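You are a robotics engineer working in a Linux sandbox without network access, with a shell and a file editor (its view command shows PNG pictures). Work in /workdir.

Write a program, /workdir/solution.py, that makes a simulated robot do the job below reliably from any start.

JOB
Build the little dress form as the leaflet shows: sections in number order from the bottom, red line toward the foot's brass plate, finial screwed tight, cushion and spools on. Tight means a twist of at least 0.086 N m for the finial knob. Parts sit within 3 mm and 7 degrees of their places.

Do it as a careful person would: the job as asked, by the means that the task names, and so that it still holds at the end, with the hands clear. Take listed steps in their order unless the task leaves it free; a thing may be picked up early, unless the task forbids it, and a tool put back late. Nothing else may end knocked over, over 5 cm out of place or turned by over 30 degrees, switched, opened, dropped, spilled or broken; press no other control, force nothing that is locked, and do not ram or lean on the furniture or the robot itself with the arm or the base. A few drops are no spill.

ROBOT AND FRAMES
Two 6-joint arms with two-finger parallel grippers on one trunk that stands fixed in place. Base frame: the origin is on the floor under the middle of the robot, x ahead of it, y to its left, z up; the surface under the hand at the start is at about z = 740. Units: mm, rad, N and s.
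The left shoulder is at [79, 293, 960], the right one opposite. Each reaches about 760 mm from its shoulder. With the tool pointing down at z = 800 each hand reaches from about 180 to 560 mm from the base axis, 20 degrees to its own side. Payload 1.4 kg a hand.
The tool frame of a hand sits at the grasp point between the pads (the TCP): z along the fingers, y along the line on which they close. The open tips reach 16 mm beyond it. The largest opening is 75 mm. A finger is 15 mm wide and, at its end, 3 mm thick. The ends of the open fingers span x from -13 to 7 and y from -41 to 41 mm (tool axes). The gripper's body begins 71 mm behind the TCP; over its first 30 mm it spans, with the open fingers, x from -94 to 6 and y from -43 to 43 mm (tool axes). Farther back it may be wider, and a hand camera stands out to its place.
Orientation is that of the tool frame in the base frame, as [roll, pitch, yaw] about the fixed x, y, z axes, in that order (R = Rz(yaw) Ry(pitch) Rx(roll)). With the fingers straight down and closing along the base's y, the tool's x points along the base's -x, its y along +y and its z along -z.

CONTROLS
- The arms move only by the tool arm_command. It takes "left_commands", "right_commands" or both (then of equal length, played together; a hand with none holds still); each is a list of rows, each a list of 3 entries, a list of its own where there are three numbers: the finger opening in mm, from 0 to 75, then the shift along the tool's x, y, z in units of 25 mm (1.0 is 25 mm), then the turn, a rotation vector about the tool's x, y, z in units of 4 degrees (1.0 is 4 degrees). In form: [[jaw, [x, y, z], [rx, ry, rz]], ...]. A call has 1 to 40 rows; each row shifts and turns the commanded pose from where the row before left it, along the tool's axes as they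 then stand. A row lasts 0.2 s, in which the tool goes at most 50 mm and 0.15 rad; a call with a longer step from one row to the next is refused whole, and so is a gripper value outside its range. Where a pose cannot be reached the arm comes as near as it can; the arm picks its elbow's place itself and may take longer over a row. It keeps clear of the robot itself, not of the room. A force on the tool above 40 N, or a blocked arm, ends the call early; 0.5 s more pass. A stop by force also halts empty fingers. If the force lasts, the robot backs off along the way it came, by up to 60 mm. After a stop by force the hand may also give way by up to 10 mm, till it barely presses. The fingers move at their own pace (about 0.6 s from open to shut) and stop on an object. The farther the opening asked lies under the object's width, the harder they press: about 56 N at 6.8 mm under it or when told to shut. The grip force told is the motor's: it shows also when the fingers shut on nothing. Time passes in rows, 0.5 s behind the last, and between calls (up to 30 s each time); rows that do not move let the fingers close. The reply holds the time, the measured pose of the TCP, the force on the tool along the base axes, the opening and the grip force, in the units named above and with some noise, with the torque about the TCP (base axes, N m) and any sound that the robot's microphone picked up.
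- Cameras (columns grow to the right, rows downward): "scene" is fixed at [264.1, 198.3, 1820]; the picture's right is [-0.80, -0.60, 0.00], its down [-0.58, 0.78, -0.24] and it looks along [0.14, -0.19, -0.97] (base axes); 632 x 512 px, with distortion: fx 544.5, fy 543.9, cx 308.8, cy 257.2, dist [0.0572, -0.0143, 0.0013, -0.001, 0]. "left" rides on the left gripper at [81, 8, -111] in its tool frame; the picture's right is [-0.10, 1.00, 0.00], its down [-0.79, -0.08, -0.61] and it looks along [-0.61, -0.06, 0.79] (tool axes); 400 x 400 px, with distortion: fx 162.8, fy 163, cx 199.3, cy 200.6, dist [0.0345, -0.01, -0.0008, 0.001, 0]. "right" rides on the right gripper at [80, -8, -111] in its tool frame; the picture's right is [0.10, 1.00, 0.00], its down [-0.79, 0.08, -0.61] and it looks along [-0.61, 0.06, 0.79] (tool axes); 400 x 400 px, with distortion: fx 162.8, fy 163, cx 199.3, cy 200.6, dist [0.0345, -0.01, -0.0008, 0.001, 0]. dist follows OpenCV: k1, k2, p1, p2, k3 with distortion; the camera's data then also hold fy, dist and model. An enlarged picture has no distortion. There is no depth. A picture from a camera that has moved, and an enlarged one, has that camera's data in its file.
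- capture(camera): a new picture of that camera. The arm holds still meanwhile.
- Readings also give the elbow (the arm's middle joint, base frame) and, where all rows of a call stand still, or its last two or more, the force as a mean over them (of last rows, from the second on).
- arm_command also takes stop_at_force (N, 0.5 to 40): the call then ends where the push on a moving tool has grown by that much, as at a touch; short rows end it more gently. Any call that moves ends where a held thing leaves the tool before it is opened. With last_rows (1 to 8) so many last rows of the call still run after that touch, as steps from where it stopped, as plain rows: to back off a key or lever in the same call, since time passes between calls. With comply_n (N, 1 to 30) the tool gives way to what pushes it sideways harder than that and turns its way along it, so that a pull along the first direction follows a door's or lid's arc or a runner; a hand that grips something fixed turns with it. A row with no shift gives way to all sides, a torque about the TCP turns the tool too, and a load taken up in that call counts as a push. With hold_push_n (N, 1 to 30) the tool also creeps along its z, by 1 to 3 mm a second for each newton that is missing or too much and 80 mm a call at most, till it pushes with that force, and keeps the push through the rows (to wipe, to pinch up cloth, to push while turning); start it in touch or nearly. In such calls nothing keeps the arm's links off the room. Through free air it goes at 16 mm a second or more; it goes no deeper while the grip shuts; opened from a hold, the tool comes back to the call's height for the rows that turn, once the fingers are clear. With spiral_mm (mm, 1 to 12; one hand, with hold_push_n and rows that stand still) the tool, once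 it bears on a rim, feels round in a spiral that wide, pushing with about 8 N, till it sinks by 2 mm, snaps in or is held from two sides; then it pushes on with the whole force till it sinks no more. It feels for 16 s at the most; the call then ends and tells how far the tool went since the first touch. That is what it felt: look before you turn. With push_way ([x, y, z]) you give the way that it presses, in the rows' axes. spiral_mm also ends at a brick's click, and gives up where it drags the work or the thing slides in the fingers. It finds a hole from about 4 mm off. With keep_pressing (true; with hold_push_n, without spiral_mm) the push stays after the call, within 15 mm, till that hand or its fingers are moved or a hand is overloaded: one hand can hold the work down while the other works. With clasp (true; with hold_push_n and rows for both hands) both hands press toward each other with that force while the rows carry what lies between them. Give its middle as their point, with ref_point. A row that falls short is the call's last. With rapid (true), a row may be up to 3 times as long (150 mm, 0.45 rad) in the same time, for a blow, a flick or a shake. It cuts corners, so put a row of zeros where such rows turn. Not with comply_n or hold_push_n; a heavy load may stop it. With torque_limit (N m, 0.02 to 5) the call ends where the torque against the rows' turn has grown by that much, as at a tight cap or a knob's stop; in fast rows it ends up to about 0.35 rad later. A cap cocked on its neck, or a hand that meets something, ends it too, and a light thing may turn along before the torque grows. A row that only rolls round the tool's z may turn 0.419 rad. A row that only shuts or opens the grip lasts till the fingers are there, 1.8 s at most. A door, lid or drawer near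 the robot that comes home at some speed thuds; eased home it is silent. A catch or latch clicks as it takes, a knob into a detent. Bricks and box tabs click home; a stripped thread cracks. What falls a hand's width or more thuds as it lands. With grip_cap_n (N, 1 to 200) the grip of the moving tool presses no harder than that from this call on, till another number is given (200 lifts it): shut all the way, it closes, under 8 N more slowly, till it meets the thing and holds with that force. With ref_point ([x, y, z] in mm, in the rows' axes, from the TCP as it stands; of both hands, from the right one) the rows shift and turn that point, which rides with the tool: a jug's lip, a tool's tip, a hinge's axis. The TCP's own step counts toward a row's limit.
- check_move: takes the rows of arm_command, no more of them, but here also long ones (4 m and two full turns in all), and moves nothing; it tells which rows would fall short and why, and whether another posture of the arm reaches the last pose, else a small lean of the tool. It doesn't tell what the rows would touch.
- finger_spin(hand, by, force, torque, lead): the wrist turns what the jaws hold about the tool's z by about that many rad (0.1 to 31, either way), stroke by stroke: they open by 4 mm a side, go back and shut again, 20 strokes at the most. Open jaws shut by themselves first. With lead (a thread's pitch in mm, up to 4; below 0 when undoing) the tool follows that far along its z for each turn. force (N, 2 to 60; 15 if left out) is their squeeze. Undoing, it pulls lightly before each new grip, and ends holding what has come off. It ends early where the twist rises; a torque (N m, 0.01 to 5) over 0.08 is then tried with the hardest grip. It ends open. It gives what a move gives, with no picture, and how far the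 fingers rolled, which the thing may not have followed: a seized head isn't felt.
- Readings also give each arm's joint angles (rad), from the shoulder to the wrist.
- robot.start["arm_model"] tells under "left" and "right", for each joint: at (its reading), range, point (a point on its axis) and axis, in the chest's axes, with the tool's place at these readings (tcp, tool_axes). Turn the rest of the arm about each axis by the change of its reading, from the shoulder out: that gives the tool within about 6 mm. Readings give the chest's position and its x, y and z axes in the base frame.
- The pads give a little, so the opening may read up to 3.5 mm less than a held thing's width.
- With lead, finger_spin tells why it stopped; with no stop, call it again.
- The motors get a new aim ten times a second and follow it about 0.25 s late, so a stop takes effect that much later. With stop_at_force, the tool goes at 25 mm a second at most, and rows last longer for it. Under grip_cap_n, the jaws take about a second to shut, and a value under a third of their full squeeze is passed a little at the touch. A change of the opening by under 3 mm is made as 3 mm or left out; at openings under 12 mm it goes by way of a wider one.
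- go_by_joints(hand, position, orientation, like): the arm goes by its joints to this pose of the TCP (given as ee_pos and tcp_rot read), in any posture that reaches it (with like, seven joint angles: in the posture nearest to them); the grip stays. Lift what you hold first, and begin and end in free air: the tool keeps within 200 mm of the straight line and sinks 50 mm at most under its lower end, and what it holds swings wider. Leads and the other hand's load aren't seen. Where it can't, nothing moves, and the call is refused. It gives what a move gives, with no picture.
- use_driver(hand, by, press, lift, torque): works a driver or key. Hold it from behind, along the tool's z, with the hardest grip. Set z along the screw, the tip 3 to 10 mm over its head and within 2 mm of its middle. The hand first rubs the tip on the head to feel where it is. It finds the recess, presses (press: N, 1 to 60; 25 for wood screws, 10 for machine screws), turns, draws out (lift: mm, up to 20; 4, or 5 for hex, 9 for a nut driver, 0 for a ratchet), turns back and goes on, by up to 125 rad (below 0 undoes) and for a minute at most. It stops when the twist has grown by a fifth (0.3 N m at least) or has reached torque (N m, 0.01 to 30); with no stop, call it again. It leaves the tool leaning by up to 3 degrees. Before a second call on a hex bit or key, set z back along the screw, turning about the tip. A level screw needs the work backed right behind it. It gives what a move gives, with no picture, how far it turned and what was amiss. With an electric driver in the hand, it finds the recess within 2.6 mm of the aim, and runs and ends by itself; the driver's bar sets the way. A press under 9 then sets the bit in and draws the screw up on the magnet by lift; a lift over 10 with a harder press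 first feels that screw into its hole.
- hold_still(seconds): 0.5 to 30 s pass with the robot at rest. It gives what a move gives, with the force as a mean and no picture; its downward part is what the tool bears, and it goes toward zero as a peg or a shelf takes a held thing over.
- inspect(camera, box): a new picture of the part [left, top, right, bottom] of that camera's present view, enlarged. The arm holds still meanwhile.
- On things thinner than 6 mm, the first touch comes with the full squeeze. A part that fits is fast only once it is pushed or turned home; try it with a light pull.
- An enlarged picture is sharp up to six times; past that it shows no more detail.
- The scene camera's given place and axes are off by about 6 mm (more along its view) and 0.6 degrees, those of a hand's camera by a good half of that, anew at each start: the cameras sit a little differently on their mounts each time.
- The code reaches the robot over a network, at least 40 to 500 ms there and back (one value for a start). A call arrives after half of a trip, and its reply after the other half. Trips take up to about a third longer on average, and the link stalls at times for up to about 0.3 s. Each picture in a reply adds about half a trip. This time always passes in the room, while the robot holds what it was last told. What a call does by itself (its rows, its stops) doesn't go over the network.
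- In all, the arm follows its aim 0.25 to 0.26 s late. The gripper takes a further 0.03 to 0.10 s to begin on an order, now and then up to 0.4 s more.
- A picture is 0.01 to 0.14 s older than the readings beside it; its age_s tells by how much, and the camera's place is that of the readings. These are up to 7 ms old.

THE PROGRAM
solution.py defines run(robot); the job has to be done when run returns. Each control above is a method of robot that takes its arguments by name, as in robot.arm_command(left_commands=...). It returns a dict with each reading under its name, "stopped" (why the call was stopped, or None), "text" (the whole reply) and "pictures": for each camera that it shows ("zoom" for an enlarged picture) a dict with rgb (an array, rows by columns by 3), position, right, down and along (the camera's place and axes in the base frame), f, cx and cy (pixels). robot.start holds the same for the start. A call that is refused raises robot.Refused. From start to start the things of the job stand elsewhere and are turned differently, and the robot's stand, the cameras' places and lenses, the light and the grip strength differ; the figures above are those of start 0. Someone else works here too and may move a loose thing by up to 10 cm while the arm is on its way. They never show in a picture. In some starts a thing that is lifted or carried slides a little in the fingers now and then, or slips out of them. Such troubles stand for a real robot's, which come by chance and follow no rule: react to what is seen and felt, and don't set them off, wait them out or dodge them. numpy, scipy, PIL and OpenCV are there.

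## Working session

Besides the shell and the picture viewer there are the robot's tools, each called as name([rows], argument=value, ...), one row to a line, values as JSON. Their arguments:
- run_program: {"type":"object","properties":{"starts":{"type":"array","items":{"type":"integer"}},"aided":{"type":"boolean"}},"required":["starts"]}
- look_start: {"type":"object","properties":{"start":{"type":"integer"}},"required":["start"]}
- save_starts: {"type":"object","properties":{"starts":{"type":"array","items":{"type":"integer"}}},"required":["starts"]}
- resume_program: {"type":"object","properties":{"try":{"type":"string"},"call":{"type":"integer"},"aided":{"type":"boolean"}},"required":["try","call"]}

Start 0 reads:
time: 0.0
left_ee_pos: [356.1, 172.8, 956.6]
left_tcp_rot: [-3.14, 0.004, 3.138]
left_force: [-0.3, 1.0, -0.4]
left_torque: [0.01, 0.0, 0.02]
left_finger_gap: 75.0
left_grasp_force: 0.0
left_joint angles: [0.358, 0.347, 0.0, 1.508, 1.281, 1.571, 0.356]
left_elbow: [162.9, 261.2, 1208.0]
right_ee_pos: [305.5, -126.1, 956.4]
right_tcp_rot: [-3.142, -0.016, -3.136]
right_force: [-0.8, 0.0, 0.4]
right_torque: [0.0, 0.0, 0.06]
right_finger_gap: 75.0
right_grasp_force: 0.1
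right_joint angles: [0.538, 0.269, 0.0, 1.616, 1.271, 1.564, 0.532]
right_elbow: [137.1, -254.1, 1215.0]
chest position: [0.1, -0.1, 960.2]
chest axes: [[1.0, -0.0004, 0.0], [0.0004, 1.0, 0.0], [0.0, 0.0, 1.0]]
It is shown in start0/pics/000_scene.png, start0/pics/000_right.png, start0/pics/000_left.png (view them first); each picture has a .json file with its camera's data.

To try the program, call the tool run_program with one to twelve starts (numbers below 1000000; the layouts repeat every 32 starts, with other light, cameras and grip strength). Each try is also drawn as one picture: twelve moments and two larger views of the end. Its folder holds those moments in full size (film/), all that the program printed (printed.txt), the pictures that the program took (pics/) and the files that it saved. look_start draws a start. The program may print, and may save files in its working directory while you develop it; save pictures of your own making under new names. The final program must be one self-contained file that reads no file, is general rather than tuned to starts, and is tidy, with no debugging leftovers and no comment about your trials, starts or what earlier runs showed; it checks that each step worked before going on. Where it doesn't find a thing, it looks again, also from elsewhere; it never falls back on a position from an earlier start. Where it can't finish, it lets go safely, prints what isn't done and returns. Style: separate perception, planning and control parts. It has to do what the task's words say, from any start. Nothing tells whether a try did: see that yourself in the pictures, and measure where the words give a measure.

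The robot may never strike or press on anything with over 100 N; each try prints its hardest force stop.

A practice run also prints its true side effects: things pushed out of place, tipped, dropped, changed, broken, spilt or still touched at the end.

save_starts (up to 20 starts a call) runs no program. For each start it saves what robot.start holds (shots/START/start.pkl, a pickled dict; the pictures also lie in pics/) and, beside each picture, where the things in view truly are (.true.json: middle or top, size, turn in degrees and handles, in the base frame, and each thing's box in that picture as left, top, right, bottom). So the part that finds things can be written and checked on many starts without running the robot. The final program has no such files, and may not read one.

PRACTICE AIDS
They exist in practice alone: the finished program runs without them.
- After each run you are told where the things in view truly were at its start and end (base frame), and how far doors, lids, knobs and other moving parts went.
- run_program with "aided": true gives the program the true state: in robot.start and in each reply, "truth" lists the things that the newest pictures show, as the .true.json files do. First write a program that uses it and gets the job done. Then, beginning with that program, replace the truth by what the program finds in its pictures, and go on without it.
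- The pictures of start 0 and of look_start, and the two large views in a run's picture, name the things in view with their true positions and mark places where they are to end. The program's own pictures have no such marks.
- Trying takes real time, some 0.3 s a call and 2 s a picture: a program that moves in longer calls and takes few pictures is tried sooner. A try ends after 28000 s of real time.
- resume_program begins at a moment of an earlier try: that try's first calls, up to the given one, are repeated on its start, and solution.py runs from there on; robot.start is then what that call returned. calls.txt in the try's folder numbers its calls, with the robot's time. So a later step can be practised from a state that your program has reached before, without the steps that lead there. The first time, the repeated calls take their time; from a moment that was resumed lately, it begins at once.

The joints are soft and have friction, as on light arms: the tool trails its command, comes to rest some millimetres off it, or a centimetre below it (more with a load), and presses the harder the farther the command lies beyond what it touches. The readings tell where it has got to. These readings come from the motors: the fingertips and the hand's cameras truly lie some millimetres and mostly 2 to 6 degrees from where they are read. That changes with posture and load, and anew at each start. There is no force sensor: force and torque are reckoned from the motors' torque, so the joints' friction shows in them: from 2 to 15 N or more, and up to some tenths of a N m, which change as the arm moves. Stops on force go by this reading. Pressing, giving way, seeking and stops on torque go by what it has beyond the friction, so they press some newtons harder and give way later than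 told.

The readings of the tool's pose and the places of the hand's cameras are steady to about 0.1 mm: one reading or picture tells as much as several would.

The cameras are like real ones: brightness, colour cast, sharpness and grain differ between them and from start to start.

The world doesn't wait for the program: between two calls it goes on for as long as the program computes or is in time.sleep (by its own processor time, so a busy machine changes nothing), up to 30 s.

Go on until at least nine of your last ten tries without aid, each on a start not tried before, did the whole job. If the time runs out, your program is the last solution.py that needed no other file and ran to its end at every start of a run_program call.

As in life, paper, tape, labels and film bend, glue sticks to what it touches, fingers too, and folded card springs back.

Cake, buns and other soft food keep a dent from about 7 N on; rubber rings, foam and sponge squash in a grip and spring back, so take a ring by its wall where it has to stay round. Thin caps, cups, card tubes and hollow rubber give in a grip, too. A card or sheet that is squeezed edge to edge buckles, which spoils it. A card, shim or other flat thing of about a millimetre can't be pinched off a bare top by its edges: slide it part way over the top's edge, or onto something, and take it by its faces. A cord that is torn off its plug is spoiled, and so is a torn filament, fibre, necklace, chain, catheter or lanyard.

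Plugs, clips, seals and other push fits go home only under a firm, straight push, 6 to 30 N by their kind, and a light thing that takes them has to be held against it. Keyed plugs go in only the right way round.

```bash
cd /workdir; ls -laR . | head -50; for f in start0/pics/*.json; do echo $f; cat $f; echo; done; nproc; free -g; python3 -c "import cv2, scipy, numpy; print(cv2.__version__, scipy.__version__, numpy.__version__)"
```

```text
.:
total 16
drwxr-xr-x  4 agent agent 4096 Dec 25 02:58 .
drwxr-xr-x 22 root  root  4096 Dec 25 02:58 ..
drwxr-xr-x  2 agent agent 4096 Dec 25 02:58 pics
drwxr-xr-x  3 agent agent 4096 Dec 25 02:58 start0

./pics:
total 8
drwxr-xr-x 2 agent agent 4096 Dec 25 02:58 .
drwxr-xr-x 4 agent agent 4096 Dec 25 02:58 ..

./start0:
total 12
drwxr-xr-x 3 agent agent 4096 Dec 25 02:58 .
drwxr-xr-x 4 agent agent 4096 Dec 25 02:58 ..
drwxr-xr-x 2 agent agent 4096 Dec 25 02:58 pics

./start0/pics:
total 928
drwxr-xr-x 2 agent agent   4096 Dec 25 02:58 .
drwxr-xr-x 3 agent agent   4096 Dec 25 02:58 ..
-rw-r--r-- 1 agent agent    271 Jan  1  1970 000_left.json
-rw-r--r-- 1 agent agent 237536 Jan  1  1970 000_left.png
-rw-r--r-- 1 agent agent    273 Jan  1  1970 000_right.json
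-rw-r--r-- 1 agent agent 252082 Jan  1  1970 000_right.png
-rw-r--r-- 1 agent agent    274 Jan  1  1970 000_scene.json
-rw-r--r-- 1 agent agent 434488 Jan  1  1970 000_scene.png
start0/pics/000_left.json
{"position": [275.3, 182.0, 1068.4], "right": [0.1011, 0.9949, -0.0], "down": [0.7833, -0.0795, 0.6166], "along": [0.6135, -0.0624, -0.7873], "f": 162.8, "cx": 199.3, "cy": 200.6, "fy": 163.0, "dist": [0.0345, -0.01, -0.0008, 0.001, 0], "model": "radial", "age_s": 0.019}
start0/pics/000_right.json
{"position": [226.7, -133.9, 1068.0], "right": [-0.1019, 0.9948, 0.0015], "down": [0.7954, 0.0805, 0.6008], "along": [0.5975, 0.0624, -0.7994], "f": 162.8, "cx": 199.3, "cy": 200.6, "fy": 163.0, "dist": [0.0345, -0.01, -0.0008, 0.001, 0], "model": "radial", "age_s": 0.038}
start0/pics/000_scene.json
{"position": [264.1, 198.3, 1820.0], "right": [-0.7993, -0.601, 0.0], "down": [-0.5841, 0.7768, -0.2355], "along": [0.1415, -0.1882, -0.9719], "f": 544.5, "cx": 308.8, "cy": 257.2, "fy": 543.9, "dist": [0.0572, -0.0143, 0.0013, -0.001, 0], "model": "radial", "age_s": 0.086}
2
               total        used        free      shared  buff/cache   available
Mem:               3           0           3           0           0           3
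Swap:              0           0           0
4.12.0 1.16.1 2.3.5
```

View /workdir/start0/pics/000_scene.png

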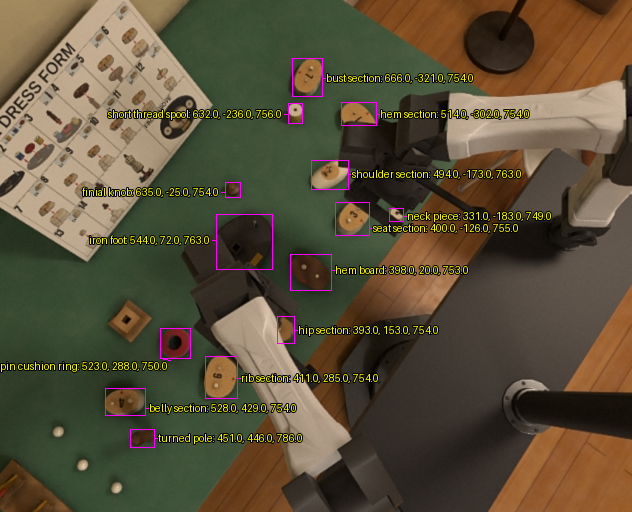

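View /workdir/start0/pics/000_right.png

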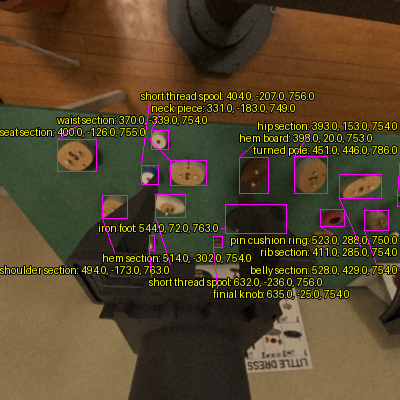

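View /workdir/start0/pics/000_left.png

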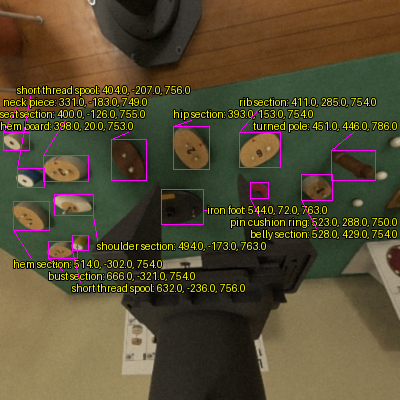

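save_starts(starts=[0,1,2,3,4,5,6,7,8,9,10,11,12,13,14,15])

```text
shots/0: start.pkl, pics/000_scene.true.json, pics/000_right.true.json, pics/000_left.true.json
shots/1: start.pkl, pics/000_scene.true.json, pics/000_right.true.json, pics/000_left.true.json
shots/2: start.pkl, pics/000_scene.true.json, pics/000_right.true.json, pics/000_left.true.json
shots/3: start.pkl, pics/000_scene.true.json, pics/000_right.true.json, pics/000_left.true.json
shots/4: start.pkl, pics/000_scene.true.json, pics/000_right.true.json, pics/000_left.true.json
shots/5: start.pkl, pics/000_scene.true.json, pics/000_right.true.json, pics/000_left.true.json
shots/6: start.pkl, pics/000_scene.true.json, pics/000_right.true.json, pics/000_left.true.json
shots/7: start.pkl, pics/000_scene.true.json, pics/000_right.true.json, pics/000_left.true.json
shots/8: start.pkl, pics/000_scene.true.json, pics/000_right.true.json, pics/000_left.true.json
shots/9: start.pkl, pics/000_scene.true.json, pics/000_right.true.json, pics/000_left.true.json
shots/10: start.pkl, pics/000_scene.true.json, pics/000_right.true.json, pics/000_left.true.json
shots/11: start.pkl, pics/000_scene.true.json, pics/000_right.true.json, pics/000_left.true.json
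shots/12: start.pkl, pics/000_scene.true.json, pics/000_right.true.json, pics/000_left.true.json
shots/13: start.pkl, pics/000_scene.true.json, pics/000_right.true.json, pics/000_left.true.json
shots/14: start.pkl, pics/000_scene.true.json, pics/000_right.true.json, pics/000_left.true.json
shots/15: start.pkl, pics/000_scene.true.json, pics/000_right.true.json, pics/000_left.true.json
```

look_start(start=1)

```text
time: 0.0
left_ee_pos: [336.8, 208.8, 957.7]
left_tcp_rot: [3.134, 0.005, 3.139]
left_force: [-0.7, 0.7, -0.4]
left_torque: [0.01, 0.02, -0.01]
left_finger_gap: 75.0
left_grasp_force: 0.1
left_joint angles: [0.281, 0.232, 0.0, 1.653, 1.253, 1.578, 0.278]
left_elbow: [137.9, 278.0, 1217.1]
right_ee_pos: [312.3, -121.1, 957.7]
right_tcp_rot: [-3.136, 0.01, -3.136]
right_force: [-0.2, -0.9, 0.6]
right_torque: [-0.01, -0.02, -0.03]
right_finger_gap: 75.0
right_grasp_force: 0.0
right_joint angles: [0.548, 0.281, 0.0, 1.59, 1.265, 1.581, 0.543]
right_elbow: [140.1, -250.9, 1214.1]
chest position: [-0.1, -0.0, 960.1]
chest axes: [[1.0, -0.0004, 0.0], [0.0004, 1.0, 0.0], [0.0, 0.0, 1.0]]
pictures: runs/002_start1/pics/000_scene.png, runs/002_start1/pics/000_right.png, runs/002_start1/pics/000_left.png
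```

```bash
cd /workdir; cat shots/0/pics/000_scene.true.json; echo; ls shots/0/pics; python3 -c "
import pickle
s=pickle.load(open('shots/0/start.pkl','rb'))
for k,v in s.items():
    if k=='pictures':
        for c,p in v.items(): print(c,{a:(b if a!='rgb' else b.shape) for a,b in p.items()})
    else: print(k,v)
"; pip list 2>/dev/null
```

```text
{"time_s": 0.0, "things": [{"name": "iron foot", "centre": [544.0, 72.0, 763.0], "size": [174.0, 116.0, 46.0], "yaw": -90.0, "tilt": 0, "foot_top_z": [740.0, 786.0], "box": [216, 214, 272, 269]}, {"name": "pin cushion ring", "centre": [523.0, 288.0, 750.0], "size": [58.0, 58.0, 20.0], "yaw": -89.0, "tilt": 0, "foot_top_z": [740.0, 760.0], "box": [160, 328, 190, 358]}, {"name": "turned pole", "centre": [451.0, 446.0, 786.0], "size": [24.0, 24.0, 93.0], "yaw": 109.0, "tilt": 0, "foot_top_z": [740.0, 833.0], "box": [130, 429, 154, 447]}, {"name": "hem board", "centre": [398.0, 20.0, 753.0], "size": [86.0, 56.0, 26.0], "yaw": -178.0, "tilt": 0, "foot_top_z": [740.0, 766.0], "box": [290, 254, 331, 290]}, {"name": "hem section", "centre": [514.0, -302.0, 754.0], "size": [87.0, 58.0, 29.0], "yaw": -16.0, "tilt": 0, "foot_top_z": [740.0, 769.0], "box": [341, 102, 376, 125]}, {"name": "hip section", "centre": [393.0, 153.0, 754.0], "size": [87.0, 58.0, 29.0], "yaw": -154.0, "tilt": 0, "foot_top_z": [740.0, 769.0], "box": [277, 316, 294, 343]}, {"name": "seat section", "centre": [400.0, -126.0, 755.0], "size": [82.0, 55.0, 29.0], "yaw": -91.0, "tilt": 0, "foot_top_z": [740.0, 769.0], "box": [335, 202, 369, 235]}, {"name": "belly section", "centre": [528.0, 429.0, 754.0], "size": [70.0, 48.0, 29.0], "yaw": 45.0, "tilt": 0, "foot_top_z": [740.0, 769.0], "box": [105, 388, 145, 415]}, {"name": "waist section", "centre": [370.0, -339.0,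 754.0], "size": [68.0, 47.0, 29.0], "yaw": 126.0, "tilt": 0, "foot_top_z": [740.0, 769.0]}, {"name": "rib section", "centre": [411.0, 285.0, 754.0], "size": [76.0, 58.0, 29.0], "yaw": -62.0, "tilt": 0, "foot_top_z": [740.0, 769.0], "box": [205, 356, 237, 398]}, {"name": "bust section", "centre": [666.0, -321.0, 754.0], "size": [82.0, 58.0, 29.0], "yaw": 105.0, "tilt": 0, "foot_top_z": [740.0, 769.0], "box": [292, 58, 322, 96]}, {"name": "shoulder section", "centre": [494.0, -173.0, 763.0], "size": [87.0, 50.0, 47.0], "yaw": 70.0, "tilt": 0, "foot_top_z": [740.0, 787.0], "box": [311, 160, 348, 189]}, {"name": "neck piece", "centre": [331.0, -183.0, 749.0], "size": [31.0, 31.0, 18.0], "yaw": -70.0, "tilt": 0, "foot_top_z": [740.0, 758.0], "box": [389, 208, 403, 221]}, {"name": "short thread spool", "centre": [404.0, -207.0, 756.0], "size": [29.0, 29.0, 32.0], "yaw": -54.0, "tilt": 0, "foot_top_z": [740.0, 772.0]}, {"name": "short thread spool", "centre": [632.0, -236.0, 756.0], "size": [29.0, 29.0, 32.0], "yaw": -86.0, "tilt": 0, "foot_top_z": [740.0, 772.0], "box": [288, 103, 302, 123]}, {"name": "finial knob", "centre": [635.0, -25.0, 754.0], "size": [28.0, 28.0, 28.0], "yaw": -107.0, "tilt": 0, "foot_top_z": [740.0, 768.0], "box": [225, 182, 240, 197]}]}
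000_left.json
000_left.png
000_left.true.json
000_right.json
000_right.png
000_right.true.json
000_scene.json
000_scene.png
000_scene.true.json
stopped None
text time: 0.0
left_ee_pos: [356.1, 172.8, 956.6]
left_tcp_rot: [-3.14, 0.004, 3.138]
left_force: [-0.3, 1.0, -0.4]
left_torque: [0.01, 0.0, 0.02]
left_finger_gap: 75.0
left_grasp_force: 0.0
left_joint angles: [0.358, 0.347, 0.0, 1.508, 1.281, 1.571, 0.356]
left_elbow: [162.9, 261.2, 1208.0]
right_ee_pos: [305.5, -126.1, 956.4]
right_tcp_rot: [-3.142, -0.016, -3.136]
right_force: [-0.8, 0.0, 0.4]
right_torque: [0.0, 0.0, 0.06]
right_finger_gap: 75.0
right_grasp_force: 0.1
right_joint angles: [0.538, 0.269, 0.0, 1.616, 1.271, 1.564, 0.532]
right_elbow: [137.1, -254.1, 1215.0]
chest position: [0.1, -0.1, 960.2]
chest axes: [[1.0, -0.0004, 0.0], [0.0004, 1.0, 0.0], [0.0, 0.0, 1.0]]
time 0.0
left_ee_pos [356.1, 172.8, 956.6]
left_tcp_rot [-3.14, 0.004, 3.138]
left_force [-0.3, 1.0, -0.4]
left_torque [0.01, 0.0, 0.02]
left_finger_gap 75.0
left_grasp_force 0.0
left_joint angles [0.358, 0.347, 0.0, 1.508, 1.281, 1.571, 0.356]
left_elbow [162.9, 261.2, 1208.0]
right_ee_pos [305.5, -126.1, 956.4]
right_tcp_rot [-3.142, -0.016, -3.136]
right_force [-0.8, 0.0, 0.4]
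right_torque [0.0, 0.0, 0.06]
right_finger_gap 75.0
right_grasp_force 0.1
right_joint angles [0.538, 0.269, 0.0, 1.616, 1.271, 1.564, 0.532]
right_elbow [137.1, -254.1, 1215.0]
chest position [0.1, -0.1, 960.2]
chest axes [[1.0, -0.0004, 0.0], [0.0004, 1.0, 0.0], [0.0, 0.0, 1.0]]
scene {'position': array([ 264.1,  198.3, 1820. ]), 'right': array([-0.7993, -0.601 ,  0.    ]), 'down': array([-0.5841,  0.7768, -0.2355]), 'along': array([ 0.1415, -0.1882, -0.9719]), 'f': 544.5, 'cx': 308.8, 'cy': 257.2, 'fy': 543.9, 'dist': array([ 0.0572, -0.0143,  0.0013, -0.001 ,  0.    ]), 'model': 'radial', 'age_s': 0.086, 'rgb': (512, 632, 3)}
right {'position': array([ 226.7, -133.9, 1068. ]), 'right': array([-0.1019,  0.9948,  0.0015]), 'down': array([0.7954, 0.0805, 0.6008]), 'along': array([ 0.5975,  0.0624, -0.7994]), 'f': 162.8, 'cx': 199.3, 'cy': 200.6, 'fy': 163.0, 'dist': array([ 0.0345, -0.01  , -0.0008,  0.001 ,  0.    ]), 'model': 'radial', 'age_s': 0.038, 'rgb': (400, 400, 3)}
left {'position': array([ 275.3,  182. , 1068.4]), 'right': array([ 0.1011,  0.9949, -0.    ]), 'down': array([ 0.7833, -0.0795,  0.6166]), 'along': array([ 0.6135, -0.0624, -0.7873]), 'f': 162.8, 'cx': 199.3, 'cy': 200.6, 'fy': 163.0, 'dist': array([ 0.0345, -0.01  , -0.0008,  0.001 ,  0.    ]), 'model': 'radial', 'age_s': 0.019, 'rgb': (400, 400, 3)}
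arm_model {'left': {'at': [0.35797, 0.34715, 0.0, 1.50849, 1.2816, 1.57097, 0.35535], 'range': [[-2.58309, 3.01942], [-1.53589, 2.05949], [0.0, 0.0], [0.03491, 3.05433], [-1.53589, 1.53589], [0.03491, 3.10669], [-2.05949, 2.05949]], 'point': [[60.0, 300.0, -40.9], [78.7, 293.0, 0.0], [78.7, 293.0, 0.0], [162.8, 261.5, 248.3], [398.9, 173.2, 237.0], [436.2, 159.3, 163.2], [399.3, 173.1, 127.7]], 'axis': [[0.0, 0.0, -1.0], [0.3503, 0.9366, 0.0], [0.0, 0.0, 0.0], [0.3503, 0.9366, 0.0], [0.3503, 0.9366, 0.0], [0.9366, -0.3503, 0.0045], [-0.0043, 0.0014, 1.0]], 'slides': [False, False, False, False, False, False, False], 'tcp': [355.9, 173.0, -3.5], 'tool_axes': [[-1.0, 0.0025, -0.0043], [0.0025, 1.0, -0.0014], [0.0043, -0.0014, -1.0]]}, 'right': {'at': [0.53774, 0.26808, 0.0, 1.61617, 1.2713, 1.56312, 0.5325], 'range': [[-2.58309, 3.01942], [-1.53589, 2.05949], [0.0, 0.0], [0.03491, 3.05433], [-1.53589, 1.53589], [0.03491, 3.10669], [-2.05949, 2.05949]], 'point': [[60.0, -300.0, -40.9], [77.2, -289.7, 0.0], [77.2, -289.7, 0.0], [137.2, -253.9, 254.6], [353.3, -125.1, 236.1], [386.3, -105.4, 161.5], [351.9, -125.6, 126.8]], 'axis': [[0.0, 0.0, 1.0], [-0.5122, 0.8589, 0.0], [0.0, 0.0, 0.0], [-0.5122, 0.8589, 0.0], [-0.5122, 0.8589, 0.0], [-0.8588, -0.5121, 0.014], [-0.0159, -0.0007, -0.9999]], 'slides': [False, False, False, False, False, False, False], 'tcp': [305.8, -126.0, -3.5], 'tool_axes': [[-0.9999, -0.0052, 0.0159], [-0.0052, 1.0, -0.0006], [-0.0159, -0.0007, -0.9999]]}}
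```

View /workdir/runs/002_start1/pics/000_scene.png

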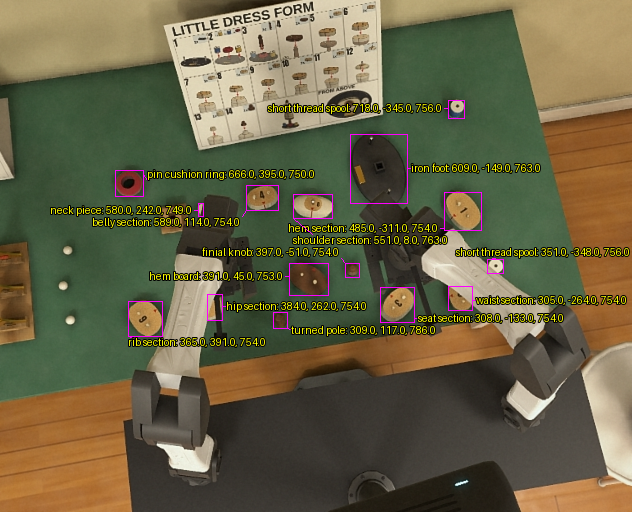

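```bash
cd /workdir; cat > solution.py <<'EOF'
import numpy as np
def run(robot):
    s=robot.start
    print([k for k in s])
    print(s.get('truth'))
    print([m for m in dir(robot) if not m.startswith('_')])
    for box in ([160,0,390,150],[160,0,275,80],[270,0,390,80],[175,65,290,150],[280,55,390,140],[340,125,420,205],[240,175,340,225],[270,255,370,335],[105,160,215,240],[370,270,480,330],[120,290,170,345],[440,95,470,125]):
        r=robot.inspect(camera='scene',box=box)
        print(r['text'][-600:])
        print({k:(v if k!='rgb' else v.shape) for k,v in r['pictures']['zoom'].items()})
EOF
python3 - <<'EOF'
import pickle, numpy as np, cv2
ims=[]
for i in range(16):
    s=pickle.load(open(f'/workdir/shots/{i}/start.pkl','rb'))
    p=s['pictures']['scene']
    print(i,p['position'],p['along'],p['f'],p['rgb'].shape, s['pictures']['left']['f'],s['pictures']['left']['rgb'].shape)
    ims.append(cv2.resize(p['rgb'][:,:,::-1],(632,512)))
import os
os.makedirs('/workdir/tmp',exist_ok=True)
for k in range(3):
    sub=ims[k*6:k*6+6]
    while len(sub)<6: sub.append(ims[0]*0)
    cv2.imwrite(f'/workdir/tmp/m{k}.png',np.vstack([np.hstack(sub[:3]),np.hstack(sub[3:])]))
EOF
```

```text
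0 [ 264.1  198.3 1820. ] [ 0.1415 -0.1882 -0.9719] 544.5 (512, 632, 3) 162.8 (400, 400, 3)
1 [ 113.6   92.2 2193.7] [ 0.2171 -0.0361 -0.9755] 689.2 (512, 632, 3) 162.8 (400, 400, 3)
2 [  67.8  -96.3 2137.3] [ 0.2675  0.1516 -0.9516] 689.2 (512, 632, 3) 162.8 (400, 400, 3)
3 [ 251.2  -70.1 1896.8] [ 0.1991  0.0449 -0.979 ] 514.0 (512, 632, 3) 162.8 (400, 400, 3)
4 [  65.8 -481.5 2099.7] [ 0.2422  0.2545 -0.9362] 689.2 (512, 632, 3) 162.8 (400, 400, 3)
5 [ 261.9   78.5 1845.2] [ 0.1654 -0.0727 -0.9835] 418.5 (512, 632, 3) 162.8 (400, 400, 3)
6 [ -36.   716.1 1399.6] [ 0.4338 -0.6577 -0.6158] 605.6 (512, 632, 3) 162.8 (400, 400, 3)
7 [ 338.9 -133.2 1860.1] [ 0.1219  0.0754 -0.9897] 568.0 (512, 632, 3) 162.8 (400, 400, 3)
8 [ 176.7 -311.9 1807.6] [ 0.2903  0.1646 -0.9427] 518.8 (512, 632, 3) 162.8 (400, 400, 3)
9 [ 106.1 -772.8 1098.5] [ 0.2937  0.9135 -0.2815] 515.5 (512, 632, 3) 162.8 (400, 400, 3)
10 [ 165.1  214.8 1820.1] [ 0.2726 -0.2476 -0.9297] 609.4 (512, 632, 3) 162.8 (400, 400, 3)
11 [ 138.8 -280.2 2155.6] [ 0.1655  0.1842 -0.9689] 689.2 (512, 632, 3) 162.8 (400, 400, 3)
12 [ 153.7 -461.3 2117.5] [ 0.2267  0.2639 -0.9375] 687.4 (512, 632, 3) 162.8 (400, 400, 3)
13 [ 308.1  382.8 1809.6] [ 0.1662 -0.2651 -0.9498] 620.8 (512, 632, 3) 162.8 (400, 400, 3)
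14 [ 265.8  528.5 1580. ] [ 0.2136 -0.6198 -0.7551] 506.4 (512, 632, 3) 162.8 (400, 400, 3)
15 [ 190.7  -80.4 1891.2] [ 0.2025  0.0241 -0.979 ] 506.4 (512, 632, 3) 162.8 (400, 400, 3)
```

run_program(starts=[1], aided=true)

```text
start 1: the program ran to its end; ended at 4 s after 12 calls; force stops 0; side effects: none; picture: runs/003_start1/film.png
truly, at the start (base frame, mm): iron foot middle [609.0, -149.0, 763.0], turned -173.0 degrees; pin cushion ring middle [666.0, 395.0, 750.0], turned -152.0 degrees; turned pole middle [309.0, 117.0, 786.0], turned 61.0 degrees; hem board middle [391.0, 45.0, 753.0], turned 49.0 degrees; hem section middle [485.0, -311.0, 754.0], turned -156.0 degrees; hip section middle [384.0, 262.0, 754.0], turned 8.0 degrees; seat section middle [308.0, -133.0, 754.0], turned 125.0 degrees; belly section middle [589.0, 114.0, 754.0], turned -83.0 degrees; waist section middle [305.0, -264.0, 754.0], turned 180.0 degrees; rib section middle [365.0, 391.0, 754.0], turned 29.0 degrees; bust section middle [427.0, -146.0, 754.0], turned -118.0 degrees; shoulder section middle [551.0, 8.0, 763.0], turned -107.0 degrees; neck piece middle [580.0, 242.0, 749.0], turned 171.0 degrees; short thread spool middle [718.0, -345.0, 756.0], turned -53.0 degrees; short thread spool middle [351.0, -348.0, 756.0], turned -46.0 degrees; finial knob middle [397.0, -51.0, 754.0], turned 73.0 degrees
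truly, at the end (base frame, mm): iron foot middle [609.0, -149.0, 763.0], turned -173.0 degrees; pin cushion ring middle [666.0, 395.0, 750.0], turned -152.0 degrees; turned pole middle [309.0, 117.0, 786.0], turned 61.0 degrees; hem board middle [391.0, 45.0, 753.0], turned 49.0 degrees; hem section middle [485.0, -311.0, 754.0], turned -156.0 degrees; hip section middle [384.0, 262.0, 754.0], turned 8.0 degrees; seat section middle [308.0, -133.0, 754.0], turned 125.0 degrees; belly section middle [589.0, 114.0, 754.0], turned -83.0 degrees; waist section middle [305.0, -264.0, 754.0], turned 180.0 degrees; rib section middle [365.0, 391.0, 754.0], turned 29.0 degrees; bust section middle [427.0, -146.0, 754.0], turned -118.0 degrees; shoulder section middle [551.0, 8.0, 763.0], turned -107.0 degrees; neck piece middle [580.0, 242.0, 749.0], turned 171.0 degrees; short thread spool middle [718.0, -345.0, 756.0], turned -53.0 degrees; short thread spool middle [351.0, -348.0, 756.0], turned -46.0 degrees; finial knob middle [397.0, -51.0, 754.0], turned 73.0 degrees
00.0, 'cx': 734.8, 'cy': 1078.8, 'age_s': 0.02, 'rgb': (511, 632, 3)}
5.75 times; it has an f, cx and cy of its own
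{'position': array([ 113.6,   92.2, 2193.7]), 'right': array([-0.164 , -0.9865,  0.    ]), 'down': array([-0.9623,  0.16  , -0.2201]), 'along': array([ 0.2171, -0.0361, -0.9755]), 'f': 3963.5, 'cx': 165.4, 'cy': 1172.1, 'age_s': 0.046, 'rgb': (511, 632, 3)}
6.39 times; it has an f, cx and cy of its own
{'position': array([ 113.6,   92.2, 2193.7]), 'right': array([-0.164 , -0.9865,  0.    ]), 'down': array([-0.9623,  0.16  , -0.2201]), 'along': array([ 0.2171, -0.0361, -0.9755]), 'f': 4401.0, 'cx': -138.3, 'cy': 843.8, 'age_s': 0.035, 'rgb': (511, 632, 3)}
6.32 times; it has an f, cx and cy of its own
{'position': array([ 113.6,   92.2, 2193.7]), 'right': array([-0.164 , -0.9865,  0.    ]), 'down': array([-0.9623,  0.16  , -0.2201]), 'along': array([ 0.2171, -0.0361, -0.9755]), 'f': 4357.9, 'cx': 434.5, 'cy': 617.1, 'age_s': 0.04, 'rgb': (511, 632, 3)}
6.32 times; it has an f, cx and cy of its own
{'position': array([ 113.6,   92.2, 2193.7]), 'right': array([-0.164 , -0.9865,  0.    ]), 'down': array([-0.9623,  0.16  , -0.2201]), 'along': array([ 0.2171, -0.0361, -0.9755]), 'f': 4354.3, 'cx': 245.0, 'cy': 16.5, 'age_s': 0.039, 'rgb': (511, 632, 3)}
5.79 times; it has an f, cx and cy of its own
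{'position': array([ 113.6,   92.2, 2193.7]), 'right': array([-0.164 , -0.9865,  0.    ]), 'down': array([-0.9623,  0.16  , -0.2201]), 'along': array([ 0.2171, -0.0361, -0.9755]), 'f': 3993.1, 'cx': 1174.1, 'cy': 586.3, 'age_s': 0.018, 'rgb': (511, 632, 3)}
5.77 times; it has an f, cx and cy of its own
{'position': array([ 113.6,   92.2, 2193.7]), 'right': array([-0.164 , -0.9865,  0.    ]), 'down': array([-0.9623,  0.16  , -0.2201]), 'along': array([ 0.2171, -0.0361, -0.9755]), 'f': 3975.3, 'cx': -352.8, 'cy': 8.6, 'age_s': 0.013, 'rgb': (511, 632, 3)}
9.31 times; it has an f, cx and cy of its own
{'position': array([ 113.6,   92.2, 2193.7]), 'right': array([-0.164 , -0.9865,  0.    ]), 'down': array([-0.9623,  0.16  , -0.2201]), 'along': array([ 0.2171, -0.0361, -0.9755]), 'f': 6415.2, 'cx': 1833.3, 'cy': -303.7, 'age_s': 0.035, 'rgb': (511, 632, 3)}
15.66 times; it has an f, cx and cy of its own
{'position': array([ 113.6,   92.2, 2193.7]), 'right': array([-0.164 , -0.9865,  0.    ]), 'down': array([-0.9623,  0.16  , -0.2201]), 'along': array([ 0.2171, -0.0361, -0.9755]), 'f': 10793.5, 'cx': -1965.7, 'cy': 2554.7, 'age_s': 0.04, 'rgb': (511, 632, 3)}
```

```bash
cd /workdir; ls runs/003_start1 runs/003_start1/pics; head -c 7000 runs/003_start1/printed.txt
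```

```text
runs/003_start1:
calls.txt
film
film.png
pics
printed.txt
solution.py

runs/003_start1/pics:
000_left.json
000_left.png
000_right.json
000_right.png
000_scene.json
000_scene.png
001_zoom.json
001_zoom.png
002_zoom.json
002_zoom.png
003_zoom.json
003_zoom.png
004_zoom.json
004_zoom.png
005_zoom.json
005_zoom.png
006_zoom.json
006_zoom.png
007_zoom.json
007_zoom.png
008_zoom.json
008_zoom.png
009_zoom.json
009_zoom.png
010_zoom.json
010_zoom.png
011_zoom.json
011_zoom.png
012_zoom.json
012_zoom.png
['stopped', 'text', 'time', 'left_ee_pos', 'left_tcp_rot', 'left_force', 'left_torque', 'left_finger_gap', 'left_grasp_force', 'left_joint angles', 'left_elbow', 'right_ee_pos', 'right_tcp_rot', 'right_force', 'right_torque', 'right_finger_gap', 'right_grasp_force', 'right_joint angles', 'right_elbow', 'chest position', 'chest axes', 'truth', 'pictures', 'arm_model']
[{'name': 'iron foot', 'centre': [609.0, -149.0, 763.0], 'size': [174.0, 116.0, 46.0], 'yaw': -173.0, 'tilt': 0, 'foot_top_z': [740.0, 786.0]}, {'name': 'pin cushion ring', 'centre': [666.0, 395.0, 750.0], 'size': [58.0, 58.0, 20.0], 'yaw': -152.0, 'tilt': 0, 'foot_top_z': [740.0, 760.0]}, {'name': 'turned pole', 'centre': [309.0, 117.0, 786.0], 'size': [24.0, 24.0, 93.0], 'yaw': 61.0, 'tilt': 0, 'foot_top_z': [740.0, 833.0]}, {'name': 'hem board', 'centre': [391.0, 45.0, 753.0], 'size': [86.0, 56.0, 26.0], 'yaw': 49.0, 'tilt': 0, 'foot_top_z': [740.0, 766.0]}, {'name': 'hem section', 'centre': [485.0, -311.0, 754.0], 'size': [87.0, 58.0, 29.0], 'yaw': -156.0, 'tilt': 0, 'foot_top_z': [740.0, 769.0]}, {'name': 'hip section', 'centre': [384.0, 262.0, 754.0], 'size': [87.0, 58.0, 29.0], 'yaw': 8.0, 'tilt': 0, 'foot_top_z': [740.0, 769.0]}, {'name': 'seat section', 'centre': [308.0, -133.0, 754.0], 'size':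 [82.0, 55.0, 29.0], 'yaw': 125.0, 'tilt': 0, 'foot_top_z': [740.0, 769.0]}, {'name': 'belly section', 'centre': [589.0, 114.0, 754.0], 'size': [70.0, 48.0, 29.0], 'yaw': -83.0, 'tilt': 0, 'foot_top_z': [740.0, 769.0]}, {'name': 'waist section', 'centre': [305.0, -264.0, 754.0], 'size': [68.0, 47.0, 29.0], 'yaw': 180.0, 'tilt': 0, 'foot_top_z': [740.0, 769.0]}, {'name': 'rib section', 'centre': [365.0, 391.0, 754.0], 'size': [76.0, 58.0, 29.0], 'yaw': 29.0, 'tilt': 0, 'foot_top_z': [740.0, 769.0]}, {'name': 'bust section', 'centre': [427.0, -146.0, 754.0], 'size': [82.0, 58.0, 29.0], 'yaw': -118.0, 'tilt': 0, 'foot_top_z': [740.0, 769.0]}, {'name': 'shoulder section', 'centre': [551.0, 8.0, 763.0], 'size': [87.0, 50.0, 47.0], 'yaw': -107.0, 'tilt': 0, 'foot_top_z': [740.0, 787.0]}, {'name': 'neck piece', 'centre': [580.0, 242.0, 749.0], 'size': [31.0, 31.0, 18.0], 'yaw': 171.0, 'tilt': 0, 'foot_top_z': [740.0, 758.0]}, {'name': 'short thread spool', 'centre': [718.0, -345.0, 756.0], 'size': [29.0, 29.0, 32.0], 'yaw': -53.0, 'tilt': 0, 'foot_top_z': [740.0, 772.0]}, {'name': 'short thread spool', 'centre': [351.0, -348.0, 756.0], 'size': [29.0, 29.0, 32.0], 'yaw': -46.0, 'tilt': 0, 'foot_top_z': [740.0, 772.0]}, {'name': 'finial knob', 'centre': [397.0, -51.0, 754.0], 'size': [28.0, 28.0, 28.0], 'yaw': 73.0, 'tilt': 0, 'foot_top_z': [740.0, 768.0]}]
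['Refused', 'start']
2.76 times; it has an f, cx and cy of its own
{'position': array([ 113.6,   92.2, 2193.7]), 'right': array([-0.164 , -0.9865,  0.    ]), 'down': array([-0.9623,  0.16  , -0.2201]), 'along': array([ 0.2171, -0.0361, -0.9755]), 'f': 1900.0, 'cx': 408.3, 'cy': 719.1, 'age_s': 0.027, 'rgb': (511, 632, 3)}
5.53 times; it has an f, cx and cy of its own
{'position': array([ 113.6,   92.2, 2193.7]), 'right': array([-0.164 , -0.9865,  0.    ]), 'down': array([-0.9623,  0.16  , -0.2201]), 'along': array([ 0.2171, -0.0361, -0.9755]), 'f': 3810.8, 'cx': 817.2, 'cy': 1442.4, 'age_s': 0.022, 'rgb': (511, 632, 3)}
5.28 times; it has an f, cx and cy of its own
{'position': array([ 113.6,   92.2, 2193.7]), 'right': array([-0.164 , -0.9865,  0.    ]), 'down': array([-0.9623,  0.16  , -0.2201]), 'along': array([ 0.2171, -0.0361, -0.9755]), 'f': 3642.0, 'cx': 204.1, 'cy': 1378.5, 'age_s': 0.021, 'rgb': (511, 632, 3)}
5.51 times; it has an f, cx and cy of its own
{'position': array([ 113.6,   92.2, 2193.7]), 'right': array([-0.164 , -0.9865,  0.    ]), 'down': array([-0.9623,  0.16  , -0.2201]), 'along': array([ 0.2171, -0.0361, -0.9755]), 'f': 3800.0, 'cx': 734.8, 'cy': 1078.8, 'age_s': 0.02, 'rgb': (511, 632, 3)}
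5.75 times; it has an f, cx and cy of its own
{'position': array([ 113.6,   92.2, 2193.7]), 'right': array([-0.164 , -0.9865,  0.    ]), 'down': array([-0.9623,  0.16  , -0.2201]), 'along': array([ 0.2171, -0.0361, -0.9755]), 'f': 3963.5, 'cx': 165.4, 'cy': 1172.1, 'age_s': 0.046, 'rgb': (511, 632, 3)}
6.39 times; it has an f, cx and cy of its own
{'position': array([ 113.6,   92.2, 2193.7]), 'right': array([-0.164 , -0.9865,  0.    ]), 'down': array([-0.9623,  0.16  , -0.2201]), 'along': array([ 0.2171, -0.0361, -0.9755]), 'f': 4401.0, 'cx': -138.3, 'cy': 843.8, 'age_s': 0.035, 'rgb': (511, 632, 3)}
6.32 times; it has an f, cx and cy of its own
{'position': array([ 113.6,   92.2, 2193.7]), 'right': array([-0.164 , -0.9865,  0.    ]), 'down': array([-0.9623,  0.16  , -0.2201]), 'along': array([ 0.2171, -0.0361, -0.9755]), 'f': 4357.9, 'cx': 434.5, 'cy': 617.1, 'age_s': 0.04, 'rgb': (511, 632, 3)}
6.32 times; it has an f, cx and cy of its own
{'position': array([ 113.6,   92.2, 2193.7]), 'right': array([-0.164 , -0.9865,  0.    ]), 'down': array([-0.9623,  0.16  , -0.2201]), 'along': array([ 0.2171, -0.0361, -0.9755]), 'f': 4354.3, 'cx': 245.0, 'cy': 16.5, 'age_s': 0.039, 'rgb': (511, 632, 3)}
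5.79 times; it has an f, cx and cy of its own
{'position': array([ 113.6,   92.2, 2193.7]), 'right': array([-0.164 , -0.9865,  0.    ]), 'down': array([-0.9623,  0.16  , -0.2201]), 'along': array([ 0.2171, -0.0361, -0.9755]), 'f': 3993.1, 'cx': 1174.1, 'cy': 586.3, 'age_s': 0.018, 'rgb': (511, 632, 3)}
5.77 times; it has an f, cx and cy of its own
{'position': array([ 113.6,   92.2, 2193.7]), 'right': array([-0.164 , -0.9865,  0.    ]), 'down': array([-0.9623,  0.16  , -0.2201]), 'along': array([ 0.2171, -0.0361, -0.9755]), 'f': 3975.3, 'cx': -352.8, 'cy': 8.6, 'age_s': 0.013, 'rgb': (511, 632, 3)}
9.31 times; it has an f, cx and cy of its own
{'position': array([ 113.6,   92.2, 2193.7]), 'right': array([-0.164 , -0.9865,  0.    ]), 'down': array([-0.9623,  0.16  , -0.2201]), 'along': array([ 0.2171, -0.0361, -0.9755]), 'f': 6415.2, 'cx': 1833.3, 'cy': -303.7, 'age_s': 0.035, 'rgb': (511, 632, 3)}
15.66 times; it has an f, cx and cy of its own
{'position': array([ 113.6,   92.2, 2193.7]), 'right': array([-0.164 , -0.9865,  0.    ]), 'down': array([-0.9623,  0.16  , -0.2201]), 'along': array([ 0.2171, -0.0361, -0.9755]), 'f': 10793.5, 'cx': -1965.7, 'cy': 2554.7, 'age_s': 0.04, 'rgb': (511, 632, 3)}
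```

View /workdir/tmp/m0.png

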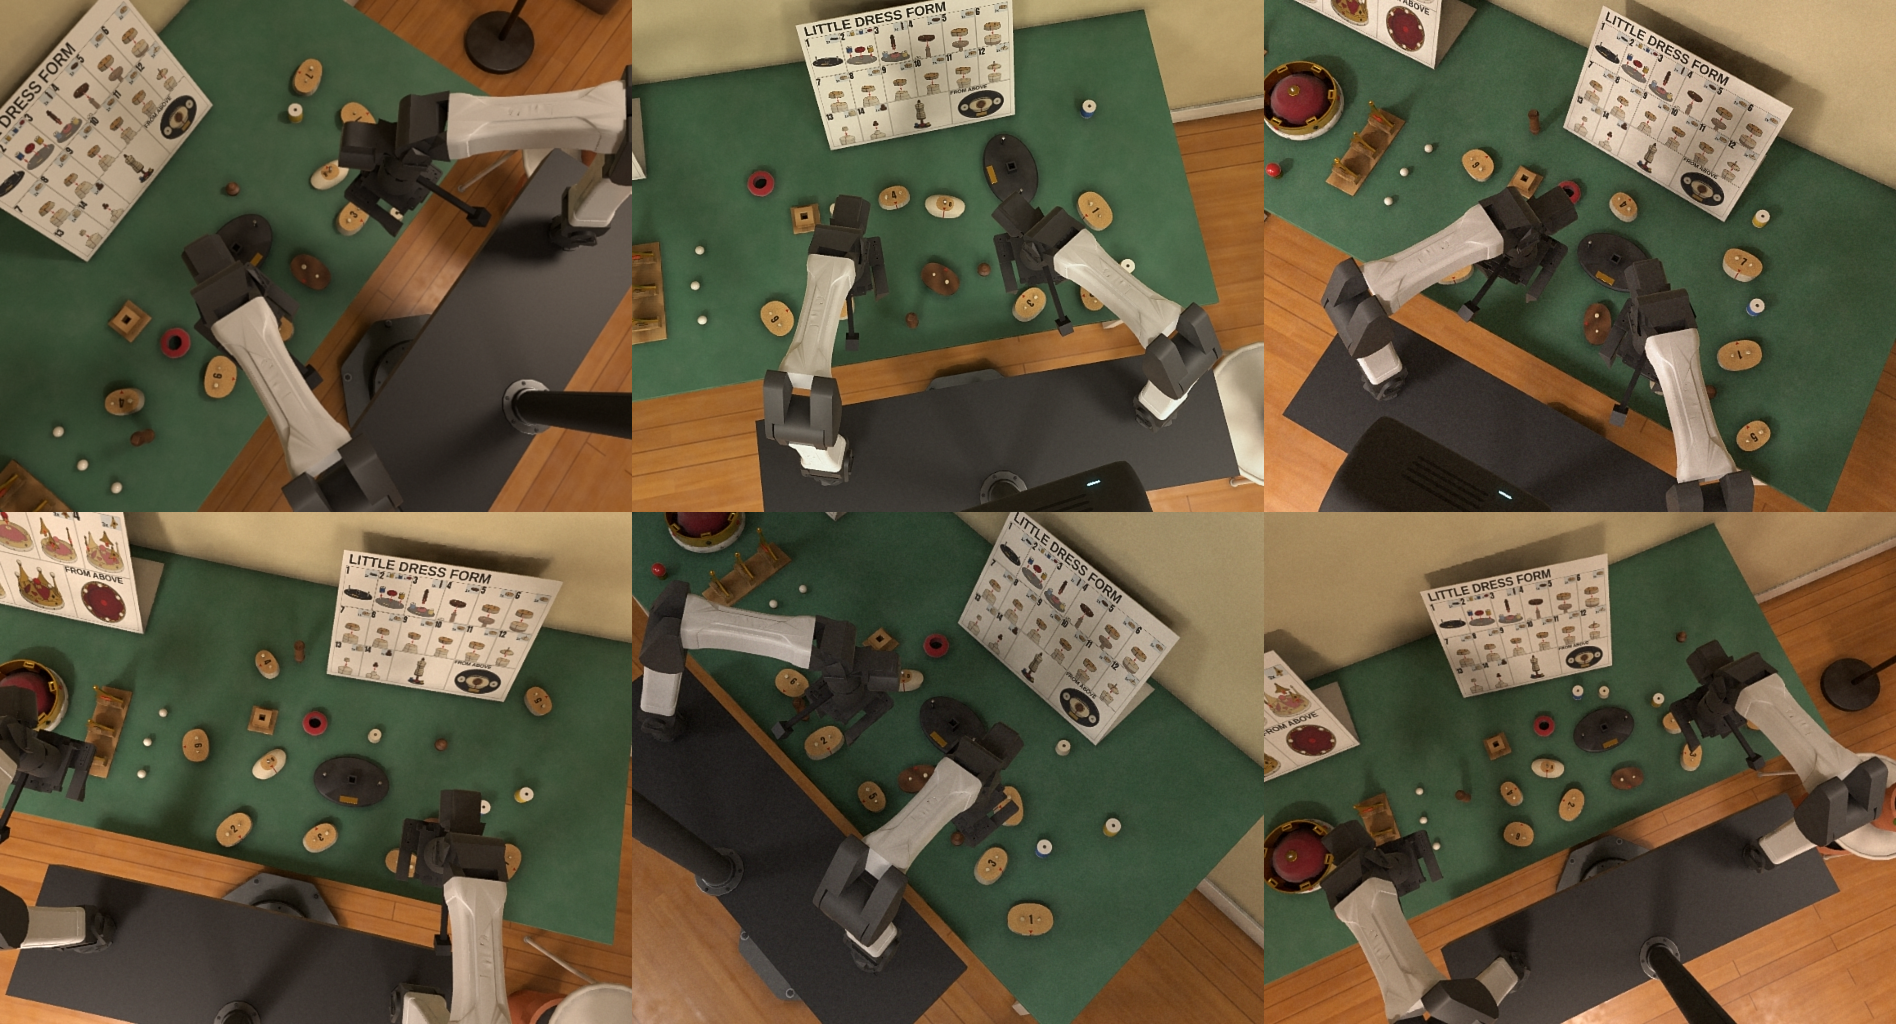

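View /workdir/tmp/m1.png

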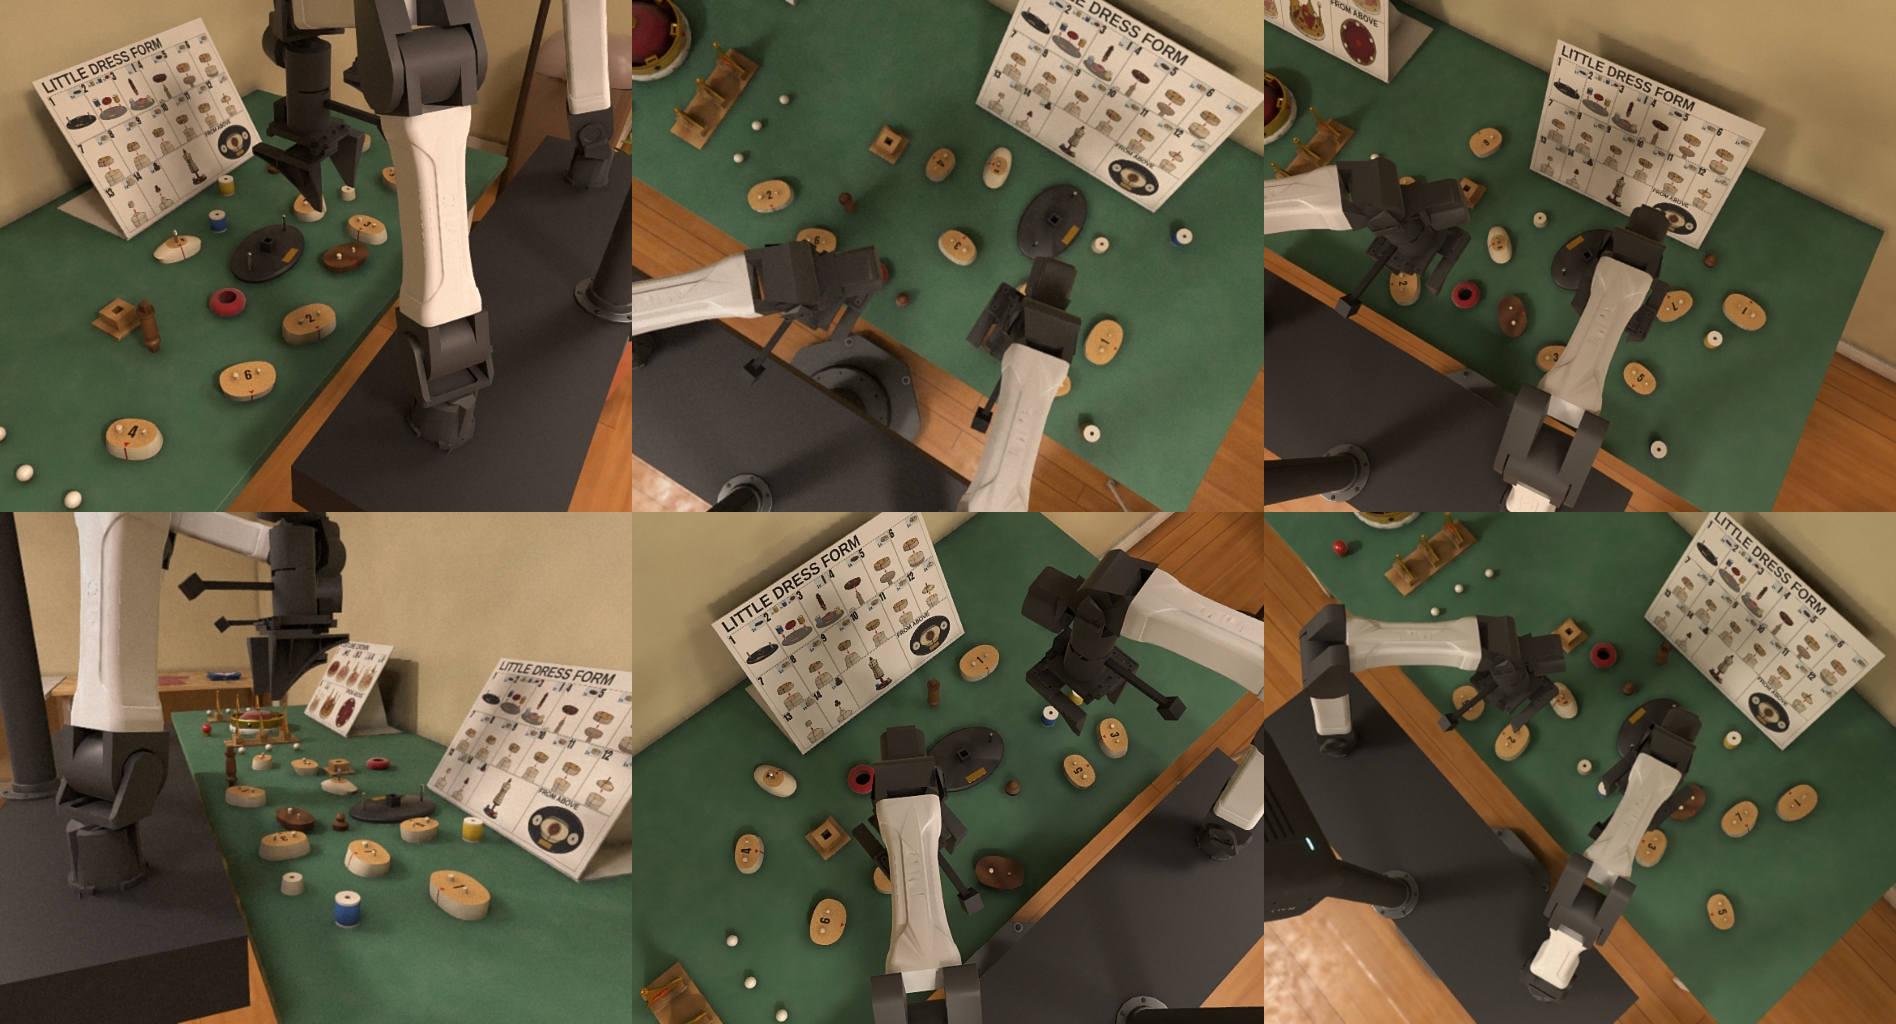

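```bash
cd /workdir; cat > tmp/mont.py <<'EOF'
import sys, cv2, numpy as np
out=sys.argv[1]; n=int(sys.argv[2]); fs=sys.argv[3:]
import os
W=int(os.environ.get('W',0))
ims=[cv2.imread(f) for f in fs]
h,w=ims[0].shape[:2]
if W: h=int(h*W/w); w=W
def fit(i):
    s=min(w/i.shape[1],h/i.shape[0]); j=cv2.resize(i,(int(i.shape[1]*s),int(i.shape[0]*s)),interpolation=cv2.INTER_AREA if s<1 else cv2.INTER_CUBIC); o=np.zeros((h,w,3),np.uint8); o[:j.shape[0],:j.shape[1]]=j; return o
ims=[fit(i) for i in ims]
for i,f in zip(ims,fs): cv2.putText(i,os.path.basename(f)[:-4],(3,12),0,0.45,(0,255,255),1)
while len(ims)%n: ims.append(ims[0]*0)
cv2.imwrite(out,np.vstack([np.hstack(ims[k:k+n]) for k in range(0,len(ims),n)]))
EOF
P=runs/003_start1/pics; python3 tmp/mont.py tmp/a.png 2 $P/00[2-5]_zoom.png;  python3 tmp/mont.py tmp/b.png 3 $P/00[6-9]_zoom.png $P/01[01]_zoom.png
```

```text
(no output)
```

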